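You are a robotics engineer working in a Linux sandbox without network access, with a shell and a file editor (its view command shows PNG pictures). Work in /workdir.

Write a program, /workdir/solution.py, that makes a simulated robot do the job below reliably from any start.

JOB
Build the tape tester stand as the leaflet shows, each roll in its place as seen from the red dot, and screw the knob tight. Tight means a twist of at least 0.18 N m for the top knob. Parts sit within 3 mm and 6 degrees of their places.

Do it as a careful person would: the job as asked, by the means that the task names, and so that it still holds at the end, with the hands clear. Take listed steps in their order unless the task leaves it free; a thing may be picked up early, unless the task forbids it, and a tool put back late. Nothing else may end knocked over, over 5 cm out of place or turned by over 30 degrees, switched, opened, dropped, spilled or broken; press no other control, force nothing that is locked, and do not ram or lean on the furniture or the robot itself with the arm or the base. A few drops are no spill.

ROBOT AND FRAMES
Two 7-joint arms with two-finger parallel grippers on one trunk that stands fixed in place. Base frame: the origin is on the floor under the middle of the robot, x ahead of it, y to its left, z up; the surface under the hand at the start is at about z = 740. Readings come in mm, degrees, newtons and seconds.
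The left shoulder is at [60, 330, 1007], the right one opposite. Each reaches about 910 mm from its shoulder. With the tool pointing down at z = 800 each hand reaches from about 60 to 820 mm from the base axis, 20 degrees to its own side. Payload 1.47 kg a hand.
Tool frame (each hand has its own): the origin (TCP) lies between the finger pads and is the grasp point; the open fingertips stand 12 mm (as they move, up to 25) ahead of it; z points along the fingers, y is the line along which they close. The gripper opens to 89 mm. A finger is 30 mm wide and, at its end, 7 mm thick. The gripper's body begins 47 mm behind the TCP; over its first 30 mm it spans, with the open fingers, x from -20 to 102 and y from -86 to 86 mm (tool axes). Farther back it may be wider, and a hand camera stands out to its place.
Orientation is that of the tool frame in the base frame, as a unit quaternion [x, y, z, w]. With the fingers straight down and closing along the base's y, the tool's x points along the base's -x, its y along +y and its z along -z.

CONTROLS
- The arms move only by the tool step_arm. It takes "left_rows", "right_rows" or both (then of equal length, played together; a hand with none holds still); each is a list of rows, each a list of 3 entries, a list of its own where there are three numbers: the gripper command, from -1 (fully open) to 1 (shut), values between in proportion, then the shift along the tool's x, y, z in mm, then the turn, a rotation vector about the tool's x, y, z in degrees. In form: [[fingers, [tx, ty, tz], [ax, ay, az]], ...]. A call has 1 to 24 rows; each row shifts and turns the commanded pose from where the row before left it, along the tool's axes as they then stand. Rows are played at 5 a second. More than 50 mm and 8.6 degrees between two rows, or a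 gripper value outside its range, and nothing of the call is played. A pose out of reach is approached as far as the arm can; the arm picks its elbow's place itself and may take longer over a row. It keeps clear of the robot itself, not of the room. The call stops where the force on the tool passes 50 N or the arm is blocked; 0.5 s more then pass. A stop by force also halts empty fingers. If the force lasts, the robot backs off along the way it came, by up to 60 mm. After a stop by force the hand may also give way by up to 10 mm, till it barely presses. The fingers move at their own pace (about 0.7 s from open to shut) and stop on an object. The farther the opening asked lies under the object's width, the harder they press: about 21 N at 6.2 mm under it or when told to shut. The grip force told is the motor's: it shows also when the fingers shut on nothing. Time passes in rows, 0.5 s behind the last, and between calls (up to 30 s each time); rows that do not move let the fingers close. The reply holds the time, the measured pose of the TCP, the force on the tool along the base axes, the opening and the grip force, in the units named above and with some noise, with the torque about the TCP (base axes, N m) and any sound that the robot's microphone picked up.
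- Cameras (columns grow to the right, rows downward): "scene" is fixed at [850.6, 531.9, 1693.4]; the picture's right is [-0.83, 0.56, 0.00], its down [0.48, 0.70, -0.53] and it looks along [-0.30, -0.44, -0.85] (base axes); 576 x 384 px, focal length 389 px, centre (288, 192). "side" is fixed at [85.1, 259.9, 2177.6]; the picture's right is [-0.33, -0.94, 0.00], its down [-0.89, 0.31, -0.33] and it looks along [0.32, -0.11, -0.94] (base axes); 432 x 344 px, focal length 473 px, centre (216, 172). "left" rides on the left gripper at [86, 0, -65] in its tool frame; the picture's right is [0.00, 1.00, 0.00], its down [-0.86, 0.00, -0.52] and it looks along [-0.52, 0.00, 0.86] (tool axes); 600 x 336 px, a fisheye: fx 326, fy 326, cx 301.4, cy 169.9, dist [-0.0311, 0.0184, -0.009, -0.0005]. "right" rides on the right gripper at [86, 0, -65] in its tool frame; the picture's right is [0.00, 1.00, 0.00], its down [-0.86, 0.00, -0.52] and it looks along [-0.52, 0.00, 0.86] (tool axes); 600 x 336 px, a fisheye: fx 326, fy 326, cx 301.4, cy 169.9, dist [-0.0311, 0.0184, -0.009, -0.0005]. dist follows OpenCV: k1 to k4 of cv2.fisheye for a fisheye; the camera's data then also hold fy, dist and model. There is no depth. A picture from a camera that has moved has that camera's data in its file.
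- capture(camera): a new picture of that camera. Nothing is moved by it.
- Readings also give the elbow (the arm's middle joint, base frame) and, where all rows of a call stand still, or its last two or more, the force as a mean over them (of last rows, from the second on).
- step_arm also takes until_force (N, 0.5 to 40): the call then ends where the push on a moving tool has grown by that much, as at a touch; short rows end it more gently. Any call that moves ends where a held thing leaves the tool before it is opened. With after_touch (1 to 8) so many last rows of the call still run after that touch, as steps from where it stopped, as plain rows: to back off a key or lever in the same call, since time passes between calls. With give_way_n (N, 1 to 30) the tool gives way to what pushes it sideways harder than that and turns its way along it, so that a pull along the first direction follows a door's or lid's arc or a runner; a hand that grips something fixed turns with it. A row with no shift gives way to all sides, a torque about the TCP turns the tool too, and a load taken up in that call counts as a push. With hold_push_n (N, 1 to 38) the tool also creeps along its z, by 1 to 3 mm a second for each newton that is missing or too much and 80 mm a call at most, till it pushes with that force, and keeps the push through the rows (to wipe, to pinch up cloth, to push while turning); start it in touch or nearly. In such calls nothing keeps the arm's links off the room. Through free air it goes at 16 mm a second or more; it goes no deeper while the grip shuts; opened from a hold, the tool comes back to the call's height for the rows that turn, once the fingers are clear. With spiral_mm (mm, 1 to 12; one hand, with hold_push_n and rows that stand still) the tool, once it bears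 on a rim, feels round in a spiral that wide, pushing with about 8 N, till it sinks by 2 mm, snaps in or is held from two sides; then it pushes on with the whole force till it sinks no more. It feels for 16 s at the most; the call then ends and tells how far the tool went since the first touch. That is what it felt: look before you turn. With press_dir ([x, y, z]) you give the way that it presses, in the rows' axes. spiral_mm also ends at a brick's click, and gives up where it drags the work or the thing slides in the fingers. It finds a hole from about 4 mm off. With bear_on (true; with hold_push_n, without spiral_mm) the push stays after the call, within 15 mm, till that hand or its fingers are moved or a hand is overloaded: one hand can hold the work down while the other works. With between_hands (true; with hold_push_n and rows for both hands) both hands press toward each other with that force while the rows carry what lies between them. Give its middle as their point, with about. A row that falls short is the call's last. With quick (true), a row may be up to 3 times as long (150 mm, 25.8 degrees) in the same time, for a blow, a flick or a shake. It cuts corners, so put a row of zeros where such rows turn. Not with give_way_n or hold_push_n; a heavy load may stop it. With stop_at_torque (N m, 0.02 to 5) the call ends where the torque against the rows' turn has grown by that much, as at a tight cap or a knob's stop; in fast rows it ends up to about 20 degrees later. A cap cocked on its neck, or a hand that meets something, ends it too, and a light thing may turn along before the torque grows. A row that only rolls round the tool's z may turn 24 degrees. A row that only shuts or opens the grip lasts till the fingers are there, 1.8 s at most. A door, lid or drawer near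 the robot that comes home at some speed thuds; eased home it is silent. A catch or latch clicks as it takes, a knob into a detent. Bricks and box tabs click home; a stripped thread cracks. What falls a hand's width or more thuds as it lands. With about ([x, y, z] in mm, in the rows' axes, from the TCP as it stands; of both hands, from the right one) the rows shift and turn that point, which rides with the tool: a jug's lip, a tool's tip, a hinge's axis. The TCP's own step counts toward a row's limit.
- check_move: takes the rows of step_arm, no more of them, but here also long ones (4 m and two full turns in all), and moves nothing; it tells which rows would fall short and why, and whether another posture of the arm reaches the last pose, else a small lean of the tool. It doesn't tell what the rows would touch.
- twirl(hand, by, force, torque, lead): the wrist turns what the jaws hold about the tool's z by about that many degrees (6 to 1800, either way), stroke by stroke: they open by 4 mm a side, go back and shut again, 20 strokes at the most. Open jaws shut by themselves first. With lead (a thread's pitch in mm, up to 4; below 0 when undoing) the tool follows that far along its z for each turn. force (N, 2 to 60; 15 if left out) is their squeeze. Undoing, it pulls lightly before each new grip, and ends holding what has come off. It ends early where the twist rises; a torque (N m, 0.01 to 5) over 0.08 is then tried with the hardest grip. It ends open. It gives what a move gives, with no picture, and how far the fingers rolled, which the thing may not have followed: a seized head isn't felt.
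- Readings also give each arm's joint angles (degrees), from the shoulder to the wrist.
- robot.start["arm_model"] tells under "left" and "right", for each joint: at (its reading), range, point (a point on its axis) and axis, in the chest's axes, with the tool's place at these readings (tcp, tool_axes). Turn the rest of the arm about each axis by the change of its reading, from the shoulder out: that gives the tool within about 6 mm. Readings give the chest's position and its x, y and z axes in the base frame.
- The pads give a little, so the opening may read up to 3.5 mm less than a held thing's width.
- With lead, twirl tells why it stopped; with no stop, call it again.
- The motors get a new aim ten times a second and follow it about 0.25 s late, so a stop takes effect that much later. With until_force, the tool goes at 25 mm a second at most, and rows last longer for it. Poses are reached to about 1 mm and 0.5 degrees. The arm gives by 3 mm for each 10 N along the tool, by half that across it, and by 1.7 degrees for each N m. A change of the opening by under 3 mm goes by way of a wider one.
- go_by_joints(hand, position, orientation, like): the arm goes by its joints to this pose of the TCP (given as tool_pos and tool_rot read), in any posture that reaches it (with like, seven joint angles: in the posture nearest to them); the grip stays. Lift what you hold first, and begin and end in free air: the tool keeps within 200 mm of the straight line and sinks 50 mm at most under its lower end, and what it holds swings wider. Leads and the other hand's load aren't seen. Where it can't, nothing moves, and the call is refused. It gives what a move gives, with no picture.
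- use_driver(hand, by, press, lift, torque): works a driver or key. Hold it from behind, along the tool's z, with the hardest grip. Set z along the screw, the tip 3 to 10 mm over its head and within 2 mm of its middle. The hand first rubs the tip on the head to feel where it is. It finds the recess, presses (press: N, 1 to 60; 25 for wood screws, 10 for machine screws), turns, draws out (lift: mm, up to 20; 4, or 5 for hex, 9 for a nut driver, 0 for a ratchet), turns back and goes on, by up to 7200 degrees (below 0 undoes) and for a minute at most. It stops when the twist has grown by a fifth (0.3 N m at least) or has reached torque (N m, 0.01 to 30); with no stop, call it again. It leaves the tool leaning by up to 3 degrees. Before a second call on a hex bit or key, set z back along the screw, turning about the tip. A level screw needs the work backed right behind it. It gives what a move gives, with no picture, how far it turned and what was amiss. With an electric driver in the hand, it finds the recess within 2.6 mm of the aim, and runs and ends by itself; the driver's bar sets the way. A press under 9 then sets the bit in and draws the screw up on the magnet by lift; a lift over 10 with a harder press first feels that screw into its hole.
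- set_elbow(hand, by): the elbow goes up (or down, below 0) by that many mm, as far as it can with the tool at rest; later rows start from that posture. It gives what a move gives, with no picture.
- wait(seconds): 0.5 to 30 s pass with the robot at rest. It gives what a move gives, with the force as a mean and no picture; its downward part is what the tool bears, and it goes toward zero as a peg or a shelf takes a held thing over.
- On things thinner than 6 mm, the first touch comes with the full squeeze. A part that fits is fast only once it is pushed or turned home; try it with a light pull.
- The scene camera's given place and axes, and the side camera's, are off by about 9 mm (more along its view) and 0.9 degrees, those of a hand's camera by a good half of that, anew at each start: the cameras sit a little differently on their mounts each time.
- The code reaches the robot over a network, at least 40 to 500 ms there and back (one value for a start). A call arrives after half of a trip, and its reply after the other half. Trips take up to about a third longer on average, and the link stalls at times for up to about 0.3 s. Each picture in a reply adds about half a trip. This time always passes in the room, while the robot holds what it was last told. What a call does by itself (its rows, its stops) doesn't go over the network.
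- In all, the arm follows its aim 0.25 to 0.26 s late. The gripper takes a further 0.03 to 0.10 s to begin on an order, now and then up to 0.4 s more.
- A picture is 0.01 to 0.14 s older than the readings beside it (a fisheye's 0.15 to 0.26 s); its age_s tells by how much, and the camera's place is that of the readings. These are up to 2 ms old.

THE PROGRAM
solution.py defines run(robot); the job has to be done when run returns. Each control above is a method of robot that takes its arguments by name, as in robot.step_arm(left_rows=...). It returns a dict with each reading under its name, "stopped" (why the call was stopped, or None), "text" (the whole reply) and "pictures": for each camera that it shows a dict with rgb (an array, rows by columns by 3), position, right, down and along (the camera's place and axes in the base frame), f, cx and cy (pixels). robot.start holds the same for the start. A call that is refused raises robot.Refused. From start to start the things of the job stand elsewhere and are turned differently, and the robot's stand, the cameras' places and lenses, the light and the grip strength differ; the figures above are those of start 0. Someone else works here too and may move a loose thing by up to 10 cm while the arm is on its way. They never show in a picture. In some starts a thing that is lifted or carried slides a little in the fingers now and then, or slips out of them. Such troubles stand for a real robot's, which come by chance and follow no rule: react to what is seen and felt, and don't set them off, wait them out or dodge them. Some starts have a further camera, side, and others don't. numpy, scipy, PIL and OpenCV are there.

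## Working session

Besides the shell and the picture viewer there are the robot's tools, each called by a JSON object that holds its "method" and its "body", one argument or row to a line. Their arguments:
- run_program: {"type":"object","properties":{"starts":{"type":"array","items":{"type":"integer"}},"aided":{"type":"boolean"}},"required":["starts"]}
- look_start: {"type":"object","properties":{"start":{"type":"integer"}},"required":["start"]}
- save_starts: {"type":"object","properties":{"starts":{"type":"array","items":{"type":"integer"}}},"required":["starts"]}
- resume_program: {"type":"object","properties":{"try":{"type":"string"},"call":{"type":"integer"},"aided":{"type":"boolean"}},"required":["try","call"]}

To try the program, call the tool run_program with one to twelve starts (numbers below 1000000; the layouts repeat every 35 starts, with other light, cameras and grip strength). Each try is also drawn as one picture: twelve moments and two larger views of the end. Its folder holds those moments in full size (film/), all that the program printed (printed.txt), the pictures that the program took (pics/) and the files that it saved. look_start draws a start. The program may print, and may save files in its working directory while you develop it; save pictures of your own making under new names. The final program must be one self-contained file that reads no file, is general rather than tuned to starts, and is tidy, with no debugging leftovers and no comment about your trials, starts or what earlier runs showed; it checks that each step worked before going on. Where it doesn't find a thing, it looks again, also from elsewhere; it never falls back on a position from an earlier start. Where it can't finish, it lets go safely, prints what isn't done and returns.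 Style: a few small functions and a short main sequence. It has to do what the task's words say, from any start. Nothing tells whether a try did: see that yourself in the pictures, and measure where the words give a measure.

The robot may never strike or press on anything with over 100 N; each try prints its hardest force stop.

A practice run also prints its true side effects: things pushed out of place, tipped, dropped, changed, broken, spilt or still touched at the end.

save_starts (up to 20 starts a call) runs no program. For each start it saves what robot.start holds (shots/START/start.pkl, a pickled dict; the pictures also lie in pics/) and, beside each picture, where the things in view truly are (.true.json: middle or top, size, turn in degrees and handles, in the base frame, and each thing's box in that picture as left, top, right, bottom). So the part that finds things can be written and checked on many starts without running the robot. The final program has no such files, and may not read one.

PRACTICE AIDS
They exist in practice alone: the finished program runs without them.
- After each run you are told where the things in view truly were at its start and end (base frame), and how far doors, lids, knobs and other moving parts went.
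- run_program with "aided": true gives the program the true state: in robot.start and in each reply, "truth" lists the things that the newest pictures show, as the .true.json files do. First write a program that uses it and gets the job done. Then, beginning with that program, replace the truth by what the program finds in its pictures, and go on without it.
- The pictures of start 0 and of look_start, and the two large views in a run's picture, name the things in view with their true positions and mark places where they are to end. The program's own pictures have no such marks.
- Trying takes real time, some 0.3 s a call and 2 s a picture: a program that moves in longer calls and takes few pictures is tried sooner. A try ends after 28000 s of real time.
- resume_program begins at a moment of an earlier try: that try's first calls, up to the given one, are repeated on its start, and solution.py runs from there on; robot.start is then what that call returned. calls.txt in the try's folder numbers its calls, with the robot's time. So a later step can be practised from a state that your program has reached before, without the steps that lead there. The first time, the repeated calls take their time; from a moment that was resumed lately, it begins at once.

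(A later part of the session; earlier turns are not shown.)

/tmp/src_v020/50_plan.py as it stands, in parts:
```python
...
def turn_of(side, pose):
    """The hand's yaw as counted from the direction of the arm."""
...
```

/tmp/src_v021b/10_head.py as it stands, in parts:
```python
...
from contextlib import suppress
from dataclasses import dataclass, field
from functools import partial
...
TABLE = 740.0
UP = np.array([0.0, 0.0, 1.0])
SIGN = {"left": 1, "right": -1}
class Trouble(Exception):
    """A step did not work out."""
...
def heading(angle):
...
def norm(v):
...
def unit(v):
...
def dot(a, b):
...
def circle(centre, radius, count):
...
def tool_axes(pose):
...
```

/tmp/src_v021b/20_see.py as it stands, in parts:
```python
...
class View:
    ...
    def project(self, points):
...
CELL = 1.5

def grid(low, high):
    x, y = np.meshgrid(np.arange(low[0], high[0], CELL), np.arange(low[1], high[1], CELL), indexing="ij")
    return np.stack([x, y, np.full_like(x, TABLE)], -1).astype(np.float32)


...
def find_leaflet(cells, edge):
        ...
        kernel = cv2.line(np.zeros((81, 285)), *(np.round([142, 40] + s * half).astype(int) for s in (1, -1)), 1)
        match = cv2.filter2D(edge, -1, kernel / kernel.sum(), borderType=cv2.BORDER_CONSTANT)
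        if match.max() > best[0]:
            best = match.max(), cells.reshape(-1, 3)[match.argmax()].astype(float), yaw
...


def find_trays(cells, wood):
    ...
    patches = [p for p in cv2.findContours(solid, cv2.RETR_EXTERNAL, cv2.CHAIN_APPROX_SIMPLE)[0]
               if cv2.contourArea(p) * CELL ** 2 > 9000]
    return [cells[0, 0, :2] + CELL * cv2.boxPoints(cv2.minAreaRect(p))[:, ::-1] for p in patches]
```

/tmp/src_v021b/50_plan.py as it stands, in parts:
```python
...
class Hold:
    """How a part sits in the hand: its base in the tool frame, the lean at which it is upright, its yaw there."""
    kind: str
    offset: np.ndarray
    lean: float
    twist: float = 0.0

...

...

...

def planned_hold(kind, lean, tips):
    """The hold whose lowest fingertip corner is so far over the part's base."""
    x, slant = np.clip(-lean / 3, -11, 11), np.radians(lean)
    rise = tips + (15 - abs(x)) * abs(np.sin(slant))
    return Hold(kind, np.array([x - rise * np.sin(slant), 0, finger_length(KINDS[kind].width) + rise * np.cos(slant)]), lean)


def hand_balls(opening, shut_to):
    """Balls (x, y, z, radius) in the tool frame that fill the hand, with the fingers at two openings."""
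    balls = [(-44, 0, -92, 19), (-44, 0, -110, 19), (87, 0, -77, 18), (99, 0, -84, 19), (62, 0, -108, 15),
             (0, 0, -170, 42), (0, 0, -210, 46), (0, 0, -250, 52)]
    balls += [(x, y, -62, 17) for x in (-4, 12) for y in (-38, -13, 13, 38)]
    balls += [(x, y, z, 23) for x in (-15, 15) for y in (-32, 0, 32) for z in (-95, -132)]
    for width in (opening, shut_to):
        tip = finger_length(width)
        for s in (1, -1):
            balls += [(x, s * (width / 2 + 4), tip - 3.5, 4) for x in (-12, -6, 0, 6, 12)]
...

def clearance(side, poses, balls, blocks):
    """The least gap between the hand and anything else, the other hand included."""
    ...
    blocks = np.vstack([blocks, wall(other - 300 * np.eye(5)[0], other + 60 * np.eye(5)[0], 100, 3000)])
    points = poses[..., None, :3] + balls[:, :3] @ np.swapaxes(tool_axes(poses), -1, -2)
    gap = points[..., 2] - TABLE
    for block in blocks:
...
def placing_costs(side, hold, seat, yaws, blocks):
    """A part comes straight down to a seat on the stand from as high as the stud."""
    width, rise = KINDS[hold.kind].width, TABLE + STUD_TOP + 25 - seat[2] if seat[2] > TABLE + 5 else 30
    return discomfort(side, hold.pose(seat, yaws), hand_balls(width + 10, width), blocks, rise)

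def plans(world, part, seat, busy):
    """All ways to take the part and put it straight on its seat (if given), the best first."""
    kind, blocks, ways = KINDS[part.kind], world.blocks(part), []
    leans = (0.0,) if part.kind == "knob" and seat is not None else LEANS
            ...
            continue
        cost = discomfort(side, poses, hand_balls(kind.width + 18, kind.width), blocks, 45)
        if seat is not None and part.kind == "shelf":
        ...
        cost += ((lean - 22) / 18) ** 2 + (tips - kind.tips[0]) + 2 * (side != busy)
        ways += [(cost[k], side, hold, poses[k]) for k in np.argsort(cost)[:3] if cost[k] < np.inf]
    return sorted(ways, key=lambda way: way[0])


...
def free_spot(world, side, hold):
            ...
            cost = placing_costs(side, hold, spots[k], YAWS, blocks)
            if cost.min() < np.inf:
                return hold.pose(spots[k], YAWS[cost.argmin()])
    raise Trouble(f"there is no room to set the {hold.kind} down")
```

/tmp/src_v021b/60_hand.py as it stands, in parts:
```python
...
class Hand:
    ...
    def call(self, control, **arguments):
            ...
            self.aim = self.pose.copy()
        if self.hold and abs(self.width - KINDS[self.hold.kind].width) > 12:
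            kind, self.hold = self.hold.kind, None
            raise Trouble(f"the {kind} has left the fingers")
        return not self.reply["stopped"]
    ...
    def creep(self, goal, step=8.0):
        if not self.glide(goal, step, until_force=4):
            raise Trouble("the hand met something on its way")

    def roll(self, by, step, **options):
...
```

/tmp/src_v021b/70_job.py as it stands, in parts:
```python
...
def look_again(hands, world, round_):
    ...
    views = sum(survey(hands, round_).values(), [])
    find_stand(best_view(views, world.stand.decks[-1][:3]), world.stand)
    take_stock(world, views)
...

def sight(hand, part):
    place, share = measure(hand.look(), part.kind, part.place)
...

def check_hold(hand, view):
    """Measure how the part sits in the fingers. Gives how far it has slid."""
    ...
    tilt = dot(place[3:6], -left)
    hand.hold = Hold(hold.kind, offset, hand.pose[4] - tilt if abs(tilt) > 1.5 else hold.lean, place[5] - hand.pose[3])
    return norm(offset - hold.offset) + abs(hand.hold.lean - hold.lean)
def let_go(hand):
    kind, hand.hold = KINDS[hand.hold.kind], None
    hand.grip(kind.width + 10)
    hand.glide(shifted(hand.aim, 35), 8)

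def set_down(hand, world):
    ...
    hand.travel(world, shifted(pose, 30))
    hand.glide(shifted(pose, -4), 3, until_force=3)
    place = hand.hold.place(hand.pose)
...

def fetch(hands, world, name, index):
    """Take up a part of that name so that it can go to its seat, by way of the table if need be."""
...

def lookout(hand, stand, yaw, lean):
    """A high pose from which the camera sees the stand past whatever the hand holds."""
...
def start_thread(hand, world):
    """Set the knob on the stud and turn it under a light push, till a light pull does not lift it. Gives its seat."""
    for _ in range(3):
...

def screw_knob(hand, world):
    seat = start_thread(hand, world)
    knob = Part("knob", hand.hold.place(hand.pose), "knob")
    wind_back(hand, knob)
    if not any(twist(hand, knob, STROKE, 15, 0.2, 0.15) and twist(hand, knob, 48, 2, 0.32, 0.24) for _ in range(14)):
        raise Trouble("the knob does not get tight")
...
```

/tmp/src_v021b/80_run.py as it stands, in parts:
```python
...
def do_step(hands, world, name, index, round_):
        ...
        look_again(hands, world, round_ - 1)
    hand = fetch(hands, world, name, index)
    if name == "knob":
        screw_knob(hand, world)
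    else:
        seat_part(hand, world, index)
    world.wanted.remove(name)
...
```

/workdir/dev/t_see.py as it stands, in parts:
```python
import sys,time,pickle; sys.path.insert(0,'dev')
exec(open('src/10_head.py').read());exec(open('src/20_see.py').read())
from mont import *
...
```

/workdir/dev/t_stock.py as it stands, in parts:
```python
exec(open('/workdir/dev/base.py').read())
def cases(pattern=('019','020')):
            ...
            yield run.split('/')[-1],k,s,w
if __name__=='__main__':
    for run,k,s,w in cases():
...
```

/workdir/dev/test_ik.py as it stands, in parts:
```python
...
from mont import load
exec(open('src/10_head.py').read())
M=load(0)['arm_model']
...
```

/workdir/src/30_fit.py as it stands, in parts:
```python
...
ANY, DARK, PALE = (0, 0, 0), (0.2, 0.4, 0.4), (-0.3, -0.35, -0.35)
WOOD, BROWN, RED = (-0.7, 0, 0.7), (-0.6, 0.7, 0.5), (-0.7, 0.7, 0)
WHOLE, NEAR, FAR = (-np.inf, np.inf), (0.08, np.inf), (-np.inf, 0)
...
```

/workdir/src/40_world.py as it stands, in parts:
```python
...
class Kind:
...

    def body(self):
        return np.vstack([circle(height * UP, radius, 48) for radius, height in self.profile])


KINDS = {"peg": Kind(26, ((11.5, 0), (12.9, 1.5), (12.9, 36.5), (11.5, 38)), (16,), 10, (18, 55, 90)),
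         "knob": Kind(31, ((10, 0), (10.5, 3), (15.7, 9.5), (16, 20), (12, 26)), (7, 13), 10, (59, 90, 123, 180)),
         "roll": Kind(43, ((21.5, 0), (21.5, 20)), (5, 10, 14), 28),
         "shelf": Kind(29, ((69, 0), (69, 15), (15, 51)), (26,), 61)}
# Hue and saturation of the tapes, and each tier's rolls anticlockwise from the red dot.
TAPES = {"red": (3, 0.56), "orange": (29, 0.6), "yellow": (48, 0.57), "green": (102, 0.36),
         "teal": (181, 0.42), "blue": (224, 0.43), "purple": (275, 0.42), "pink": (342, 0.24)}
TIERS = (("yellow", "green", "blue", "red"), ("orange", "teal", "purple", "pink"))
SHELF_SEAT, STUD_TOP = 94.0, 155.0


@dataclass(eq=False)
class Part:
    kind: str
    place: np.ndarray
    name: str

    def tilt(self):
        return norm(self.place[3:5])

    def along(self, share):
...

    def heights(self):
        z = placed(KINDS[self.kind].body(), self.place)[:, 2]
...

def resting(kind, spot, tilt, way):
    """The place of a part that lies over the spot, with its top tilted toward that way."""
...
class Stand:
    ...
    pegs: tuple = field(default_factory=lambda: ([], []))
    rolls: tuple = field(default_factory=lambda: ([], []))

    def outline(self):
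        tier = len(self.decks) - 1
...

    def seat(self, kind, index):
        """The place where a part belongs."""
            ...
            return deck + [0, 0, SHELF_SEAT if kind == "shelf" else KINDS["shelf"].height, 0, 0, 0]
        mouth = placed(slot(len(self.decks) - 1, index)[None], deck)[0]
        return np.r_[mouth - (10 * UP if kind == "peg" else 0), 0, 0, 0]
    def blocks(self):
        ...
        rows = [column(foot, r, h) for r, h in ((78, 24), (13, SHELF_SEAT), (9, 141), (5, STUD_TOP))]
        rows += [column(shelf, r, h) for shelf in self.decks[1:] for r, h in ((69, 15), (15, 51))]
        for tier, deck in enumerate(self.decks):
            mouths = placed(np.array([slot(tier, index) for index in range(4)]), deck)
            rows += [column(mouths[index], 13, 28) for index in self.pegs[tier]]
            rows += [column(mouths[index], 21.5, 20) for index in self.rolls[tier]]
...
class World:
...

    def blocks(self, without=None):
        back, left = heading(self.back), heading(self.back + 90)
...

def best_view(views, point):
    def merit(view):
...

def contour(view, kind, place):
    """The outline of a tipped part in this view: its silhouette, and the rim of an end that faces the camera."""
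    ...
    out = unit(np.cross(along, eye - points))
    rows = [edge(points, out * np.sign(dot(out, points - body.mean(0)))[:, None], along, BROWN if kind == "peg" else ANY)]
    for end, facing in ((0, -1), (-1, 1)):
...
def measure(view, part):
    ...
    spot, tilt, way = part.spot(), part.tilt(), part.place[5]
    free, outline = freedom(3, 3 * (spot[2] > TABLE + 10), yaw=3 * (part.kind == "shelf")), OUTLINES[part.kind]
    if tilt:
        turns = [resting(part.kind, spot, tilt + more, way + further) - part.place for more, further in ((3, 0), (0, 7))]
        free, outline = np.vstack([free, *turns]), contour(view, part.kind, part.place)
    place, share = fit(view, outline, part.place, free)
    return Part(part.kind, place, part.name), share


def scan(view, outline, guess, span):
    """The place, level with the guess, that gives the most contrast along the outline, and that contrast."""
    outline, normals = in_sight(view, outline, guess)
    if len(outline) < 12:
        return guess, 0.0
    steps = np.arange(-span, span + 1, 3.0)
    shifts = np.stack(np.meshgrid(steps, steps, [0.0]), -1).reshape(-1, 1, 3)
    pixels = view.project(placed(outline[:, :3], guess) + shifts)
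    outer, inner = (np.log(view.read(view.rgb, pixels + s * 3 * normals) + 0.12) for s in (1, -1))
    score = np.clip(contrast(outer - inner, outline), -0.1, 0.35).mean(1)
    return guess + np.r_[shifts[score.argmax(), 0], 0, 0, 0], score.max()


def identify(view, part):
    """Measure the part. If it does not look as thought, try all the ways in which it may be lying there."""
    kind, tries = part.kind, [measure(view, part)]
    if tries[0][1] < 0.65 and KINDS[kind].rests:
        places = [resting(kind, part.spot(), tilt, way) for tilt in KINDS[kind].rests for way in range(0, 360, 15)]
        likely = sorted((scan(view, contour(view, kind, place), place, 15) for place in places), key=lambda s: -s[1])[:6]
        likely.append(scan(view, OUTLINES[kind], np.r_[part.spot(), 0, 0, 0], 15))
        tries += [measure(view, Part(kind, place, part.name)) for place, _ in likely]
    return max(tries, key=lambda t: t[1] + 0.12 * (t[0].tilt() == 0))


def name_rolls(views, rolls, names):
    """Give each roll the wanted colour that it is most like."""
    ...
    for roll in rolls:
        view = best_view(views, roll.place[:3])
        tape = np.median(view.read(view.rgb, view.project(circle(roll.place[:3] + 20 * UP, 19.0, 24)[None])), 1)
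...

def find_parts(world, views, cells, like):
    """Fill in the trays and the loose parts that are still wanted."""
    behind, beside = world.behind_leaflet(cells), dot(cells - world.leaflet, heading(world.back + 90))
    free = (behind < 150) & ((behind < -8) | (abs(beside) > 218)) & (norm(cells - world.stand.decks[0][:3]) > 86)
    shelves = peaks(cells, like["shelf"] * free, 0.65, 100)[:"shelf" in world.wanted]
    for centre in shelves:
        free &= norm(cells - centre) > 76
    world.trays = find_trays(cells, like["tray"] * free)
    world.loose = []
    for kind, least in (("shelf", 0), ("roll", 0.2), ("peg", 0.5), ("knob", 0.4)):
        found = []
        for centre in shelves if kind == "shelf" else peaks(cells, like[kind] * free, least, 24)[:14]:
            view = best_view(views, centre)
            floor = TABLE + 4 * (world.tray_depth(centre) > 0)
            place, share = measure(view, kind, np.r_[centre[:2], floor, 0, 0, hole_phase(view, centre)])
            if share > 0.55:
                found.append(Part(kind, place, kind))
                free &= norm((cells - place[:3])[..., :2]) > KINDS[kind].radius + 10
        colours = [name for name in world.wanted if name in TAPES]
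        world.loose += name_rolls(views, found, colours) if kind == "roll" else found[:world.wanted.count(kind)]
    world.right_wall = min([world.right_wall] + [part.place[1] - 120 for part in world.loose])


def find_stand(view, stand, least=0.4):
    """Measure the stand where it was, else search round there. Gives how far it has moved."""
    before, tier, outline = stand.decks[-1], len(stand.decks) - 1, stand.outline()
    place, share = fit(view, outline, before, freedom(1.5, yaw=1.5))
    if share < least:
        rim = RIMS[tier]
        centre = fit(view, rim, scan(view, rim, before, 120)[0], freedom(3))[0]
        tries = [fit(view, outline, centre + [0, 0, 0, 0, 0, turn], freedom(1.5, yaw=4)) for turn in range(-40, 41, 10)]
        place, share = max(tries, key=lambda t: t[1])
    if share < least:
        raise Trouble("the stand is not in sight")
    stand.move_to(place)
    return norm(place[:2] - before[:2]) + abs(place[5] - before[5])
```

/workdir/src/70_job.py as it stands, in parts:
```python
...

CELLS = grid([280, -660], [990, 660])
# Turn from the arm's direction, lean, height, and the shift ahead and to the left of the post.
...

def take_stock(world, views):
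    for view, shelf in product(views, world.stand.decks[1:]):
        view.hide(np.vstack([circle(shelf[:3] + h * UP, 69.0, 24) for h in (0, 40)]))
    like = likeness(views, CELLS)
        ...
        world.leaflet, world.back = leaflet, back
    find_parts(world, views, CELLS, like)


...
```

```bash
cd /workdir; cat > /tmp/e.py <<'E'
import sys; sys.path.insert(0,'/workdir/dev')
from ed import *
sub('src/10_head.py','from dataclasses import dataclass, field','from dataclasses import dataclass, field, replace')
sub('src/30_fit.py','WOOD, BROWN, RED = (-0.7, 0, 0.7), (-0.6, 0.7, 0.5), (-0.7, 0.7, 0)','WOOD, BROWN, RED, GREEN = (-0.7, 0, 0.7), (-0.6, 0.7, 0.5), (-0.7, 0.7, 0), (0.7, -0.9, 0.2)')
sub('src/20_see.py','''def grid(low, high):
    x, y = np.meshgrid(np.arange(low[0], high[0], CELL), np.arange(low[1], high[1], CELL), indexing="ij")
    return np.stack([x, y, np.full_like(x, TABLE)], -1).astype(np.float32)''','''def grid(low, high, height):
    x, y = np.meshgrid(np.arange(low[0], high[0], CELL), np.arange(low[1], high[1], CELL), indexing="ij")
    return np.stack([x, y, np.full_like(x, height)], -1).astype(np.float32)''')
sub('src/20_see.py','if cv2.contourArea(p) * CELL ** 2 > 9000]','if cv2.contourArea(p) * CELL ** 2 > 9000 and max(cv2.minAreaRect(p)[1]) * CELL < 400]')
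f='src/40_world.py'
sub(f,'BROWN if kind == "peg" else ANY)]','BROWN if kind == "peg" else GREEN)]')
sub(f,'(59, 90, 123, 180)','(61, 90, 123, 180)')
cut(f,'    def heights(self):','def resting','''    def body(self):
        return placed(KINDS[self.kind].body(), self.place)

    def spot(self):
        """The point of the floor under its middle."""
        return np.r_[self.along(0.5)[:2], self.body()[:, 2].min()]

    def on_stand(self):
        return self.spot()[2] > TABLE + 9

    def openings(self, yaw):
        """The fingers' opening on the way to it, and shut on it."""
        if not self.tilt():
            return KINDS[self.kind].width + 18, KINDS[self.kind].width
        width = np.ptp(self.body() @ heading(yaw + 90))
        return width + 10, width

    def blocks(self):
        if self.kind == "shelf":
            return [column(self.place, 69, 15), column(self.place, 15, 51)]
        return [wall(self.along(0), self.along(1), KINDS[self.kind].radius, self.body()[:, 2].max())]


''')
sub(f,'freedom(3, 3 * (spot[2] > TABLE + 10), yaw','freedom(3, 3 * part.on_stand(), yaw')
cut(f,'def scan(','def name_rolls','''def scan(view, outline, guess, span):
    """The place, level with the guess, that gives the most contrast along the outline, and that contrast."""
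    outline, normals = in_sight(view, outline, guess)
    if len(outline) < 12:
        return guess, 0.0
    for step, count, width, most in ((3.0, span // 3, 3.0, 0.35), (1.0, 3, 2.0, 0.12), (0.3, 3, 1.3, 0.12)):
        steps = step * np.arange(-count, count + 1)
        shifts = np.stack(np.meshgrid(steps, steps, [0.0]), -1).reshape(-1, 1, 3)
        pixels = view.project(placed(outline[:, :3], guess) + shifts)
        outer, inner = (np.log(view.read(view.rgb, pixels + s * width * normals) + 0.12) for s in (1, -1))
        score = np.clip(contrast(outer - inner, outline), -0.4 * most, most).mean(1)
        guess = guess + np.r_[shifts[score.argmax(), 0], 0, 0, 0]
    return guess, score.max()


def identify(view, part):
    """Try all the ways in which a peg or the knob may lie near its spot, and measure it in the likeliest."""
    kind, spot = part.kind, part.spot()
    places = [resting(kind, spot, *rest) for rest in [(0, 0), *product(KINDS[kind].rests, range(0, 360, 12))]]
    scans = [scan(view, contour(view, kind, place), place, 15) for place in places]
    place = max(scans, key=lambda found: found[1] * (1 if found[0][3:5].any() else 1.1))[0]
    return measure(view, replace(part, place=place))


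''')
sub(f,'return Part(part.kind, place, part.name), share','return replace(part, place=place), share')
cut(f,'def find_parts','def find_stand','''def find_parts(world, views, cells, like):
    """Fill in the trays and the upright parts that are still wanted. Gives what may be parts but doesn't fit."""
    behind, beside = world.behind_leaflet(cells), dot(cells - world.leaflet, heading(world.back + 90))
    free = (behind < 150) & ((behind < -8) | (abs(beside) > 218)) & (norm(cells - world.stand.decks[0][:3]) > 86)
    shelves = peaks(cells, like["shelf"] * free, 0.65, 100)[:"shelf" in world.wanted]
    for centre in shelves:
        free &= norm(cells - centre) > 76
    world.trays = find_trays(cells, like["tray"] * free)
    world.loose, suspects = [], []
    for kind, least in (("shelf", 0), ("roll", 0.2), ("peg", 0.4), ("knob", 0.35)):
        found = []
        for centre in shelves if kind == "shelf" else peaks(cells, like[kind] * free, least, 24)[:14]:
            view = best_view(views, centre)
            guess = Part(kind, np.r_[centre[:2], TABLE + 4 * (world.tray_depth(centre) > 0), 0, 0, hole_phase(view, centre)], kind)
            part, share = measure(view, guess)
            if share > 0.55:
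                found.append(part)
                free &= norm((cells - part.place[:3])[..., :2]) > KINDS[kind].radius + 10
            elif KINDS[kind].rests:
                suspects.append(guess)
        colours = [name for name in world.wanted if name in TAPES]
        world.loose += name_rolls(views, found, colours) if kind == "roll" else found[:world.wanted.count(kind)]
    world.right_wall = min([world.right_wall] + [part.place[1] - 120 for part in world.loose])
    return suspects


def suspects_on(stand, views):
    """What looks like a peg or the knob on top of the stand, where none belongs."""
    tier, deck = len(stand.decks) - 1, stand.decks[-1]
    cells = grid(deck[:2] - 120, deck[:2] + 120, deck[2] + slot(tier, 0)[2] - 4)
    like, free = likeness(views, cells), norm((cells - deck[:3])[..., :2]) < 75
    for index in stand.pegs[tier]:
        free &= norm((cells - stand.seat("peg", index)[:3])[..., :2]) > 22
    return [Part(kind, np.r_[centre, 0, 0, 0], kind) for kind in ("peg", "knob")
            for centre in peaks(cells, like[kind] * free, 0.35, 24)]


def find_fallen(world, views, suspects):
    """Take the likeliest suspects for the parts that are still missing."""
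    def missing(part):
        return [other.name for other in world.loose].count(part.name) < world.wanted.count(part.name)

    found = [identify(best_view(views, part.spot()), part) for part in suspects if missing(part)]
    for part, share in sorted(found, key=lambda pair: -pair[1]):
        if share > 0.5 and missing(part) and all(norm(part.spot() - other.spot()) > 20 for other in world.loose):
            world.loose.append(part)


''')
f='src/70_job.py'
sub(f,'CELLS = grid([280, -660], [990, 660])','CELLS = grid([200, -660], [990, 660], TABLE)')
sub(f,'''def take_stock(world, views):
''','''def take_stock(world, views):
    suspects = suspects_on(world.stand, views)
''')
sub(f,'''    find_parts(world, views, CELLS, like)
''','''    find_fallen(world, views, suspects + find_parts(world, views, CELLS, like))
''')
E
python /tmp/e.py; cat > /tmp/f.py <<'E'
exec(open('/workdir/dev/t_stock.py').read().split("if __name__")[0])
from multiprocessing import Pool
_id=identify; LOG=[]
def identify(v,p):
    r=_id(v,p); LOG.append((p.kind,p.spot().round().astype(int).tolist(),round(r[0].tilt()),round(r[0].place[5]),round(r[1],2))); return r
def one(c):
    run,k,s,w=c; LOG.clear(); vs=[vw(d) for d in s]; t=time.time()
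    if k: 
        try: find_stand(best_view(vs,w.stand.decks[-1][:3]),w.stand)
        except Trouble: return f"{run} {k} no stand"
    sus=suspects_on(w.stand,vs)
    take_stock(w,vs)
    names=[p.name for p in w.loose]; miss=[n for n in set(w.wanted) if names.count(n)<w.wanted.count(n)]
    return f"{run.replace('start','')} {k} {time.time()-t:.0f}s trays {len(w.trays)} miss {miss} deck {[(p.kind[0],*p.place[:2].round().astype(int).tolist()) for p in sus] or ''} tipped {[(p.name,p.spot().round().astype(int).tolist(),round(p.tilt()),round(p.place[5])) for p in w.loose if p.tilt() or p.on_stand()] or ''} id {LOG or ''}"
if __name__=='__main__':
  with Pool(2) as p:
    for r in p.imap(one,[c for c in cases(sys.argv[1:]) if c[1]<5]): print(r,flush=True)
E
timeout 570 python /tmp/f.py 019 021 2>&1 | cut -c1-330
```

```text
019_2 0 10s trays 2 miss [] deck  tipped  id 
019_2 1 9s trays 2 miss [] deck  tipped  id 
019_3 0 10s trays 2 miss [] deck  tipped  id 
019_3 1 10s trays 2 miss [] deck [('p', 598, 147)] tipped [('peg', [597, 143, 755], 82, 53)] id [('peg', [598, 147, 760], 82, 53, np.float64(0.89))]
019_3 2 11s trays 2 miss [] deck [('p', 600, 146), ('p', 524, 144)] tipped [('peg', [598, 145, 762], 90, 52)] id [('peg', [600, 146, 760], 90, 52, np.float64(0.89)), ('peg', [524, 144, 760], 0, 0, np.float64(0.78))]
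019_3 3 10s trays 2 miss [] deck [('p', 599, 148)] tipped [('peg', [596, 148, 758], 53, 220)] id [('peg', [599, 148, 760], 53, 220, np.float64(0.7))]
019_3 4 9s trays 2 miss [] deck [('p', 598, 147)] tipped [('peg', [598, 143, 755], 83, 53)] id [('peg', [598, 147, 760], 83, 53, np.float64(0.91))]
019_4 0 10s trays 2 miss [] deck  tipped  id 
019_4 1 8s trays 2 miss [] deck  tipped  id 
019_5 0 8s trays 2 miss [] deck  tipped  id 
019_5 1 8s trays 2 miss [] deck  tipped  id 
021_18 0 7s trays 2 miss [] deck  tipped  id 
021_18 1 7s trays 2 miss [] deck  tipped  id 
021_18 2 7s trays 2 miss [] deck  tipped  id 
021_18 3 8s trays 4 miss [] deck  tipped  id 
021_18 4 8s trays 2 miss [] deck  tipped  id 
021_19 0 9s trays 2 miss [] deck  tipped  id 
021_19 1 8s trays 4 miss [] deck  tipped  id 
021_19 2 7s trays 4 miss [] deck  tipped  id 
021_19 3 7s trays 2 miss [] deck  tipped  id 
021_19 4 8s trays 2 miss [] deck  tipped [('peg', [515, 287, 740], 91, 131)] id [('peg', [518, 286, 740], 91, 131, np.float64(1.0))]
021_20 0 7s trays 2 miss [] deck  tipped  id 
021_20 1 8s trays 2 miss [] deck [('p', 581, -46)] tipped [('peg', [585, -44, 757], 88, 152)] id [('peg', [581, -46, 760], 88, 152, np.float64(0.88))]
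021_20 2 9s trays 2 miss [] deck [('p', 581, -46)] tipped [('peg', [585, -44, 757], 87, 152)] id [('peg', [581, -46, 760], 87, 152, np.float64(0.84))]
021_20 3 8s trays 2 miss [] deck [('p', 581, -42)] tipped [('peg', [585, -48, 758], 89, 163)] id [('peg', [581, -42, 760], 89, 163, np.float64(0.71))]
021_20 4 8s trays 2 miss [] deck [('p', 582, -45)] tipped [('peg', [584, -46, 760], 95, 149)] id [('peg', [582, -45, 760], 95, 149, np.float64(0.8))]
021_21 0 7s trays 2 miss [] deck  tipped  id 
021_21 1 8s trays 2 miss [] deck  tipped  id 
021_21 2 8s trays 2 miss [] deck  tipped  id 
021_21 3 7s trays 2 miss [] deck  tipped  id 
021_21 4 9s trays 2 miss [] deck  tipped  id 
021_22 0 7s trays 0 miss ['purple', 'blue', 'red', 'orange', 'green', 'shelf', 'peg', 'teal', 'knob', 'pink', 'yellow'] deck  tipped  id 
021_22 1 10s trays 3 miss [] deck  tipped  id 
021_22 2 8s trays 2 miss [] deck  tipped  id 
021_22 3 9s trays 3 miss [] deck  tipped  id 
021_22 4 9s trays 3 miss [] deck  tipped  id 
021_23 0 9s trays 2 miss [] deck  tipped  id 
021_24 0 11s trays 2 miss [] deck  tipped  id 
021_25 0 9s trays 2 miss [] deck  tipped  id 
021_25 1 10s trays 2 miss [] deck  tipped  id 
021_26 0 10s trays 2 miss [] deck  tipped  id 
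021_26 1 10s trays 2 miss [] deck  tipped  id 
021_27 0 10s trays 2 miss [] deck [('p', 559, -144), ('p', 630, -149)] tipped  id 
021_28 0 11s trays 2 miss [] deck  tipped  id 
021_start28 1 no stand
021_start28 2 no stand
021_start28 3 no stand
021_start28 4 no stand
021_29 0 10s trays 2 miss [] deck  tipped  id 
021_29 1 10s trays 2 miss [] deck  tipped  id 
021_29 2 10s trays 2 miss [] deck  tipped  id 
021_29 3 11s trays 2 miss [] deck  tipped [('peg', [402, 254, 738], 86, 73)] id [('peg', [404, 246, 740], 86, 73, np.float64(0.96))]
021_29 4 10s trays 2 miss [] deck  tipped  id 
```

```bash
cd /workdir; cat > /tmp/e.py <<'E'
import sys; sys.path.insert(0,'/workdir/dev')
from ed import *
f='src/40_world.py'
cut(f,'def best_view','def contour','''def best_views(views, point):
    """The views that show the point, the steepest first."""
    def merit(view):
        rim = view.project(circle(point + 20 * UP, 25.0, 12)[None])
        return view.read(view.clear, rim).min() + unit(view.eye - point)[2]
    return sorted(views, key=merit, reverse=True)


''')
cut(f,'def identify','def name_rolls','''def identify(views, part):
    """Try all the ways in which a peg or the knob may lie near its spot, and measure it in the likeliest."""
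    def trial(tilt, way):
        place = resting(part.kind, part.spot(), tilt, way)
        scans = [scan(view, contour(view, part.kind, place), place, 15) for view in views]
        return sum(score for _, score in scans) * (1 if tilt else 1.1), scans[0][0]

    trials = [trial(*rest) for rest in [(0, 0), *product(KINDS[part.kind].rests, range(0, 360, 12))]]
    return measure(views[0], replace(part, place=max(trials, key=lambda t: t[0])[1]))


''')
sub(f,'view = best_view(views, roll.place[:3])','view = best_views(views, roll.place[:3])[0]')
sub(f,'view = best_view(views, centre)','view = best_views(views, centre)[0]')
sub(f,'identify(best_view(views, part.spot()), part)','identify(best_views(views, part.spot())[:3], part)')
sub('src/70_job.py','find_stand(best_view(views, world.stand.decks[-1][:3]), world.stand)','find_stand(best_views(views, world.stand.decks[-1][:3])[0], world.stand)')
sub('src/20_see.py','''        match = cv2.filter2D(edge, -1, kernel / kernel.sum(), borderType=cv2.BORDER_CONSTANT)
''','''        match = cv2.filter2D(edge, -1, kernel / kernel.sum(), borderType=cv2.BORDER_CONSTANT) * (cells[..., 0] > 500)
''')
E
python /tmp/e.py; sed -i 's/best_view(vs,w.stand.decks\[-1\]\[:3\])/best_views(vs,w.stand.decks[-1][:3])[0]/' /tmp/f.py
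cat > /tmp/g.py <<'E'
exec(open('/workdir/dev/t_stock.py').read().split("if __name__")[0])
ims=[]
for run,k,s,w in cases(('019','021')):
    if (run,k) in {('019_start3',1),('019_start3',2),('019_start3',3),('021_start20',1),('021_start20',2),('021_start20',3)}:
        vs=[vw(d) for d in s]; find_stand(best_views(vs,w.stand.decks[-1][:3])[0],w.stand)
        for p in suspects_on(w.stand,vs)[:1]:
            bv=best_views(vs,p.spot())[:3]; r,q=identify(bv,p); print(run,k,r.spot(),r.tilt(),r.place[5],q)
            for v in bv:
                d=s[vs.index(v)]; ims.append(label(draw_fit(d,dict(place=r.place),5,30,outline=contour(v,'peg',r.place)),f"{run} {k}"))
save('a',ims,6)
E
python /tmp/g.py
```

```text
019_start3 1 [597.48 143.29 755.35] 82.33130373371237 53.19293474103241 0.8928571428571429
019_start3 2 [597.71 145.16 760.71] 91.34211878976878 51.84494942340942 0.8571428571428571
019_start3 3 [595.38 143.22 754.45] 80.88187756731396 54.86593041987365 0.9104477611940298
021_start20 1 [585.41 -43.67 756.81] 87.84487610292365 152.91637321834935 0.875
021_start20 2 [585.39 -44.06 756.91] 86.90325811250784 152.67221594944579 0.8571428571428571
021_start20 3 [584.91 -48.05 757.55] 87.39975582105474 161.83991159353883 0.6964285714285714
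```

View /workdir/view/a.png

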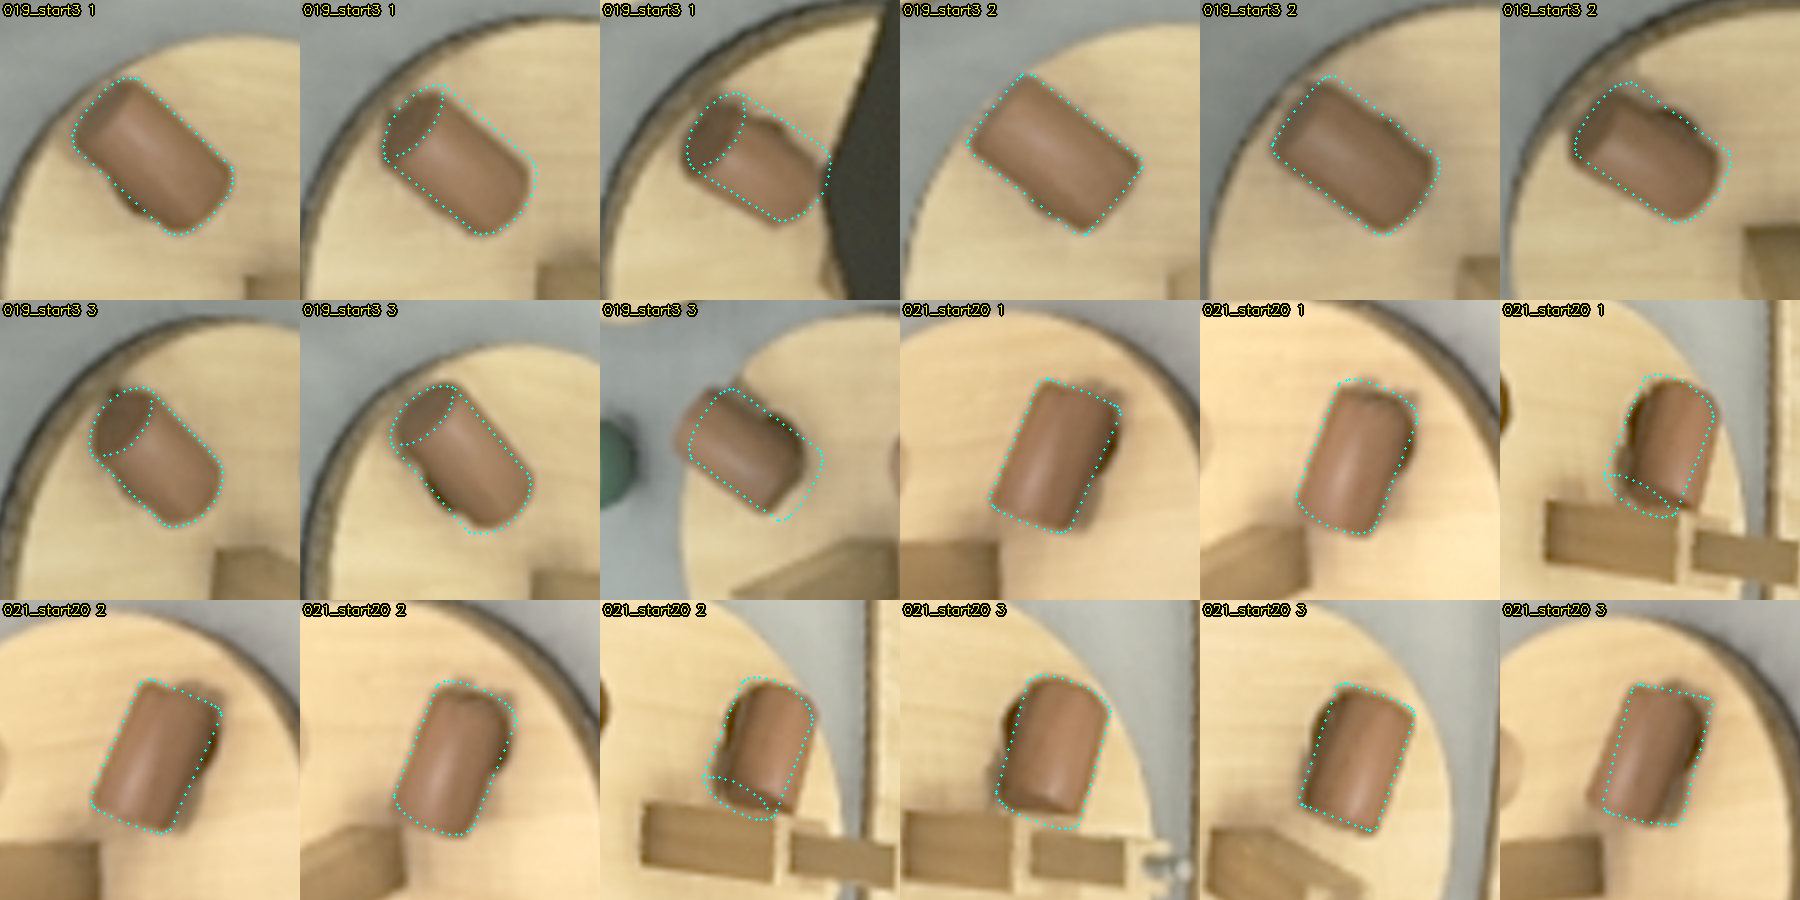

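```bash
cd /workdir; cat > /tmp/e.py <<'E'
import sys; sys.path.insert(0,'/workdir/dev')
from ed import *
f='src/40_world.py'
sub(f,'freedom(3, 3 * part.on_stand(), yaw','freedom(3, yaw')
sub(f,'((3, 0), (0, 7))','((1.5, 0), (0, 7))')
sub(f,'''    def blocks(self, without=None):''','''    def floor(self, point, tilt=0.0):
        """The point on which a part comes to rest there. If nearly upright, it sinks into a hole of the stand."""
        if norm((point - self.stand.decks[-1][:3])[:2]) > 78:
            return np.r_[point[:2], TABLE + 4 * (self.tray_depth(point) > 0)]
        mouths = self.stand.mouths(len(self.stand.decks) - 1)
        return np.r_[point[:2], mouths[0, 2] - 9 * (tilt < 45 and norm((mouths - point)[:, :2]).min() < 10)]

    def blocks(self, without=None):''')
sub(f,'''    def seat(self, kind, index):''','''    def mouths(self, tier):
        return placed(np.array([slot(tier, index) for index in range(4)]), self.decks[tier])

    def seat(self, kind, index):''')
sub(f,'mouth = placed(slot(len(self.decks) - 1, index)[None], deck)[0]','mouth = self.mouths(len(self.decks) - 1)[index]')
sub(f,'''        for tier, deck in enumerate(self.decks):
            mouths = placed(np.array([slot(tier, index) for index in range(4)]), deck)
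''','''        for tier in range(len(self.decks)):
            mouths = self.mouths(tier)
''')
sub(f,'def identify(views, part):','def identify(world, views, part):')
sub(f,'place = resting(part.kind, part.spot(), tilt, way)\n        scans','place = resting(part.kind, world.floor(part.spot(), tilt), tilt, way)\n        scans')
sub(f,'identify(best_views(views','identify(world, best_views(views')
sub(f,'np.r_[centre[:2], TABLE + 4 * (world.tray_depth(centre) > 0), 0, 0, hole_phase','np.r_[world.floor(centre), 0, 0, hole_phase')
sub(f,'''    cells = grid(deck[:2] - 120, deck[:2] + 120, deck[2] + slot(tier, 0)[2] - 4)''','''    mouths = stand.mouths(tier)
    cells = grid(deck[:2] - 120, deck[:2] + 120, mouths[0, 2] - 4)''')
sub(f,'free &= norm((cells - stand.seat("peg", index)[:3])[..., :2]) > 22','free &= norm(cells - mouths[index]) > 22')
sub(f,'''    rolls: tuple = field(default_factory=lambda: ([], []))
''','''    rolls: tuple = field(default_factory=lambda: ([], []))
    knob: Part = None
''')
sub(f,'''        rows += [column(shelf, r, h) for shelf in self.decks[1:] for r, h in ((69, 15), (15, 51))]
''','''        rows += [row for shelf in self.decks[1:] for row in Part("shelf", shelf, "shelf").blocks()]
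        rows += self.knob.blocks() if self.knob else []
''')

f='src/50_plan.py'
sub(f,'''    """How a part sits in the hand: its base in the tool frame, the lean at which it is upright, its yaw there."""
    kind: str
    offset: np.ndarray
    lean: float
''','''    """How a part sits in the hand: its base in the tool frame, the lean at which it is put down, its yaw there."""
    kind: str
    offset: np.ndarray
    lean: float
    width: float
''')
cut(f,'def planned_hold','def hand_balls','''def planned_hold(kind, lean, tips):
    """The hold whose lowest fingertip corner is so far over the part's base."""
    x, slant, width = np.clip(-lean / 3, -11, 11), np.radians(lean), KINDS[kind].width
    rise = tips + (15 - abs(x)) * abs(np.sin(slant))
    return Hold(kind, np.array([x - rise * np.sin(slant), 0, finger_length(width) + rise * np.cos(slant)]), lean, width)


def hold_on(part, pose, tip_by):
    """The hold on a part that is taken at this pose and put down with so much more lean."""
    axes = tool_axes(pose + [0, 0, 0, 0, tip_by])
    body = (part.body() - pose[:3]) @ tool_axes(pose) @ axes.T
    base = np.r_[body.mean(0)[:2], body[:, 2].min()] if part.tilt() else part.place[:3] - pose[:3]
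    return Hold(part.kind, base @ axes * [1, 0, 1], pose[4] + tip_by, part.openings(pose[3])[1], part.place[5] - pose[3])


''')
sub(f,'''    width, rise = KINDS[hold.kind].width, TABLE + STUD_TOP + 25 - seat[2] if seat[2] > TABLE + 5 else 30
    return discomfort(side, hold.pose(seat, yaws), hand_balls(width + 10, width), blocks, rise)''','''    rise = TABLE + STUD_TOP + 25 - seat[2] if seat[2] > TABLE + 5 else 30
    return discomfort(side, hold.pose(seat, yaws), hand_balls(hold.width + 10, hold.width), blocks, rise)''')
sub(f,'''    """All ways to take the part and put it straight on its seat (if given), the best first."""
''','''    """Ways (cost, side, pose, change of lean) to take the part and put it straight on its seat, if one is given."""
    if part.tilt():
        return righting_plans(world, part) if seat is None else []
''')
sub(f,'hand_balls(kind.width + 18, kind.width), blocks, 45)','hand_balls(*part.openings(0.0)), blocks, 45)')
sub(f,'''        ways += [(cost[k], side, hold, poses[k]) for k in np.argsort(cost)[:3] if cost[k] < np.inf]
    return sorted(ways, key=lambda way: way[0])
''','''        if cost.min() < np.inf:
            ways.append((cost.min(), side, poses[cost.argmin()], 0.0))
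    return ways


def righting_plans(world, part):
    """Ways to take a tipped part and stand it up by a change of lean, or else to lay it down in the open."""
    ways, tilt, blocks = [], part.tilt(), world.blocks(part)
    needed = [min(tilt, 90)] + [tilt - 180] * int(part.kind == "peg" and tilt > 80)
    for side, turn in product(SIGN, (0, 90, 180, 270)):
        yaw, across = part.place[5] + turn, turn % 180
        spots = [np.r_[part.along(share)[:2], part.spot()[2]] for share in ((0.5,) if across else (0.5, 0.35, 0.65))]
        poses = np.array([planned_hold(part.kind, lean, tips).pose(spot, yaw)
                          for lean, tips, spot in product(np.arange(-35.0, 58, 4), (4, 8), spots)])
        opening, width = part.openings(yaw)
        costs = discomfort(side, poses, hand_balls(opening, width), blocks, 45)
        changes = [(0.0, 40 + across / 10)]
        changes += [(share * angle * (1 - turn / 90), extra) for angle in needed for share, extra in ((1, 0), (0.8, 4))] * (not across)
        for (cost, pose), (tip_by, extra) in product(zip(costs, poses), changes):
            if cost < np.inf and -35 <= pose[4] + tip_by <= 57:
                release = hold_on(part, pose, tip_by).pose(np.array([0, 0, TABLE]), 0.0)
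                gap = (ball_centres(release, hand_balls(opening, width))[:, 2] - TABLE - hand_balls(opening, width)[:, 3]).min()
                if gap > 2:
                    ways.append((cost + extra + 10 / gap, side, pose, tip_by))
    return ways
''')
sub(f,'''def clearance(side''','''def ball_centres(poses, balls):
    return poses[..., None, :3] + balls[:, :3] @ np.swapaxes(tool_axes(poses), -1, -2)


def clearance(side''')
sub(f,'''    points = poses[..., None, :3] + balls[:, :3] @ np.swapaxes(tool_axes(poses), -1, -2)
    gap =''','''    points = ball_centres(poses, balls)
    gap =''')

f='src/60_hand.py'
sub(f,'''        if self.hold and abs(self.width - KINDS[self.hold.kind].width) > 12:
            kind, self.hold = self.hold.kind, None
            raise Trouble(f"the {kind} has left the fingers")''','''        if self.hold and abs(self.width - self.hold.width) > 12:
            lost, self.hold = self.hold, None
            self.grip(lost.width + 10)
            raise Trouble(f"the {lost.kind} has left the fingers")''')

f='src/70_job.py'
cut(f,'def sight','def check_hold','''def sight(hand, world, part, afresh=False):
    """Measure the part; afresh, also find out how it lies."""
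    view = hand.look()
    seen, share = measure(view, part)
    if afresh and KINDS[part.kind].rests and (share < 0.6 or part.kind == "knob"):
        seen, share = identify(world, [view], part)
    if share < (0.45 if part.kind == "peg" else 0.33):
        raise Trouble(f"the {part.name} is not where it was")
    part.place = seen.place


def pick(hand, world, part, grasp, tip_by):
    """Look at the part from just above and again between the fingers, then shut them on it and lift it.

    Tells whether it lay as thought; if not, it stays where it is."""
    thought, (opening, width) = replace(part), part.openings(grasp[3])
    hand.rise(world)
    hand.grip(opening)
    hand.travel(world, shifted(grasp, 45))
    sight(hand, world, part, afresh=True)
    if attitude(part.place)[:, 2] @ attitude(thought.place)[:, 2] < 0.98:
        return False
    thought, grasp = replace(part), grasp + np.r_[part.spot() - thought.spot(), 0, 0]
    if clearance(hand.side, grasp, hand_balls(opening, width), world.blocks(part)) < -1:
        return False
    hand.creep(shifted(grasp, 40))
    hand.creep(grasp, 5)
    sight(hand, world, part)
    if norm(part.spot() - thought.spot()) > 4:
        raise Trouble(f"the {part.name} has shifted")
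    hold = replace(hold_on(part, hand.pose, tip_by), lean=grasp[4] + tip_by)
    hand.grip(0)
    if abs(hand.width - width) > 3 + 2 * bool(part.tilt()):
        hand.grip(opening)
        raise Trouble(f"the fingers did not get the {part.name}")
    hand.hold = hold
    world.loose.remove(part)
    hand.glide(shifted(hand.aim, 45), 10)
    return True


''')
sub(f,'hand.hold = Hold(hold.kind, offset, hand.pose[4] - tilt if abs(tilt) > 1.5 else hold.lean, place[5] - hand.pose[3])',
      'hand.hold = replace(hold, offset=offset, lean=hand.pose[4] - tilt if abs(tilt) > 1.5 else hold.lean, twist=place[5] - hand.pose[3])')
sub(f,'''    kind, hand.hold = KINDS[hand.hold.kind], None
    hand.grip(kind.width + 10)
    hand.glide(shifted(hand.aim, 35), 8)''','''    width, hand.hold = hand.hold.width, None
    hand.grip(width + 10)
    with suppress(Trouble):
        hand.glide(shifted(hand.aim, 35), 8)''')
sub(f,'hand.glide(shifted(pose, -4), 3, until_force=3)','hand.glide(shifted(pose, -12), 3, until_force=3)')
cut(f,'def fetch','def lookout','''def choose(hands, world, name, index):
    """The best way to take a part of that name, and its seat if it can go straight there.

    Whatever has fallen onto the stand is cleared off first."""
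    busy = max(hands, key=lambda side: norm((hands[side].aim - PARKED[side])[:3]))
    strays = [part for part in world.loose if part.on_stand()]
    parts = strays or [part for part in world.loose if part.name == name]
    if not parts:
        raise Trouble(f"no {name} is in sight")
    for seat in [None] if strays else [world.stand.seat(parts[0].kind, index), None]:
        ways = [(*way, part, seat) for part in parts for way in plans(world, part, seat, busy)]
        if ways:
            return min(ways, key=lambda way: way[0])[1:]
    raise Trouble(f"no hand can get at the {parts[0].name}")


def fetch(hands, world, name, index):
    """Take up a part of that name so that it can go to its seat, by way of the table if need be."""
    for _ in range(10):
        side, grasp, tip_by, part, seat = choose(hands, world, name, index)
        hand = engage(hands, world, side)
        if pick(hand, world, part, grasp, tip_by):
            if seat is not None:
                return hand
            world.loose.append(replace(part, place=set_down(hand, world)))
    raise Trouble(f"the {name} can't be taken so that it fits")


''')
sub(f,'''def screw_knob(hand, world):
    seat = start_thread(hand, world)
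    knob = Part("knob", hand.hold.place(hand.pose), "knob")
    wind_back(hand, knob)
''','''def screw_knob(hands, world):
    """Put the knob on the stud, unless it is there already, and screw it tight."""
    stand = world.stand
    if stand.knob is None or any(part.name == "knob" for part in world.loose):
        stand.knob = None
        hand = fetch(hands, world, "knob", 0)
        start_thread(hand, world)
        stand.knob = Part("knob", hand.hold.place(hand.pose), "knob")
    else:
        hand = return_to_knob(hands, world)
    knob, seat = stand.knob, stand.seat("knob", 0)
    wind_back(hand, knob)
''')
sub(f,'''def screw_knob(''','''def return_to_knob(hands, world):
    """Bring the nearer hand's open fingers round the knob on the stud."""
    knob = world.stand.knob
    knob.place[:2] = world.stand.decks[-1][:2]
    hand = engage(hands, world, "left" if knob.place[1] > 0 else "right")
    hold = planned_hold("knob", 0.0, 6)
    hand.travel(world, hold.pose(knob.place, placing_yaw(world, hand.side, hold, knob.place)))
    return hand


def screw_knob(''')
sub(f,'''till a light pull does not lift it. Gives its seat."""''','''till a light pull does not lift it."""''')
sub(f,'''until_force=4):
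            return seat
        hand.jump''','''until_force=4):
            return
        hand.jump''')
sub('src/80_run.py','''    hand = fetch(hands, world, name, index)
    if name == "knob":
        screw_knob(hand, world)
    else:
        seat_part(hand, world, index)''','''    if name == "knob":
        screw_knob(hands, world)
    else:
        seat_part(fetch(hands, world, name, index), world, index)''')
E
python /tmp/e.py; cat > /tmp/g.py <<'E'
exec(open('/workdir/dev/t_stock.py').read().split("if __name__")[0])
for run,k,s,w in cases(('019','020_start12','021')):
    if (run,k) in {('019_start3',1),('021_start20',1),('021_start19',6),('021_start21',3),('021_start29',4),('020_start12',3)}:
        vs=[vw(d) for d in s]; find_stand(best_views(vs,w.stand.decks[-1][:3])[0],w.stand); take_stock(w,vs)
        for p in list(w.loose):
            if p.kind in('peg','knob'):
                r,q=(p,0) if p.tilt() else identify(w,best_views(vs,p.spot())[:3],p)
                if r.tilt():
                    p.place=r.place; t=time.time(); ways=sorted(righting_plans(w,p),key=lambda x:x[0])
                    print(run,k,p.name,p.spot(),round(p.tilt()),round(p.place[5]),round(q,2),len(ways),f"{time.time()-t:.1f}s")
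                    for c,side,pose,tb in ways[:1]:
                        h=hold_on(p,pose,tb); print('    ',round(c,1),side,pose,tb,'turn',turn_of(side,pose),h,'->',free_spot(w,side,h))
E
python /tmp/g.py
```

```text
019_start3 1 peg [596.71 145.24 761.69] 86 52 0 162 0.3s
     7.2 left [609.43 161.52 795.88 231.94  57.  ] -85.98228264092616 turn -111.00748128608393 Hold(kind='peg', offset=array([ 3.62, -0.  , 44.93]), lean=np.float64(-28.982282640926158), width=np.float64(25.907989485881387), twist=np.float64(-180.0)) -> [414.25  88.04 781.05 320.   -28.98]
021_start19 6 peg [514.19 286.82 738.89] 88 131 1.0 308 0.5s
     7.1 left [521.47 278.55 775.97 311.35 -35.  ] 91.76099328526664 turn -42.28847638712915 Hold(kind='peg', offset=array([-11.36,  -0.  ,  36.11]), lean=np.float64(56.760993285266636), width=np.float64(25.806929336087137), twist=np.float64(-180.00000000000003)) -> [420.   183.98 769.3  270.    56.76]
021_start20 1 peg [584.97 -46.51 761.9 ] 87 153 0 97 0.3s
     10.0 right [594.8  -51.5  798.98 333.13 -35.  ] 74.46414087520479 turn -54.37411961013413 Hold(kind='peg', offset=array([-9.46, -0.  , 42.11]), lean=np.float64(39.46414087520479), width=np.float64(25.85817684655484), twist=np.float64(-180.0)) -> [403.38  20.84 778.53 100.    39.46]
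021_start21 3 peg [328.08  81.05 738.07] 90 -12 0.96 529 0.5s
     6.1 right [307.84  85.28 772.26 -11.8   57.  ] -89.71073330625723 turn -70.9727058820949 Hold(kind='peg', offset=array([ 3.74,  0.  , 44.88]), lean=np.float64(-32.710733306257225), width=np.float64(25.810122837216824), twist=np.float64(0.0)) -> [367.22 -60.17 779.79  70.   -32.71]
021_start21 3 peg [378.73 120.75 738.98] 90 15 0.96 512 0.7s
     9.2 right [387.47 123.06 776.07  14.75 -27.  ] 72.0 turn -39.3876045540124 Hold(kind='peg', offset=array([-12.39,   0.  ,  40.91]), lean=np.float64(45.0), width=np.float64(25.86352095209457), twist=np.float64(0.0)) -> [341.05 -73.1  777.68 340.    45.  ]
021_start29 4 peg [401.27 252.53 738.69] 92 75 1.0 564 0.5s
     6.2 left [406.72 272.47 772.89 254.66  57.  ] -90.0 turn -95.9208980345702 Hold(kind='peg', offset=array([ 4.54, -0.  , 44.87]), lean=np.float64(-33.0), width=np.float64(25.926823609343046), twist=np.float64(-180.0)) -> [ 440.63 -140.    780.1     0.    -33.  ]
```

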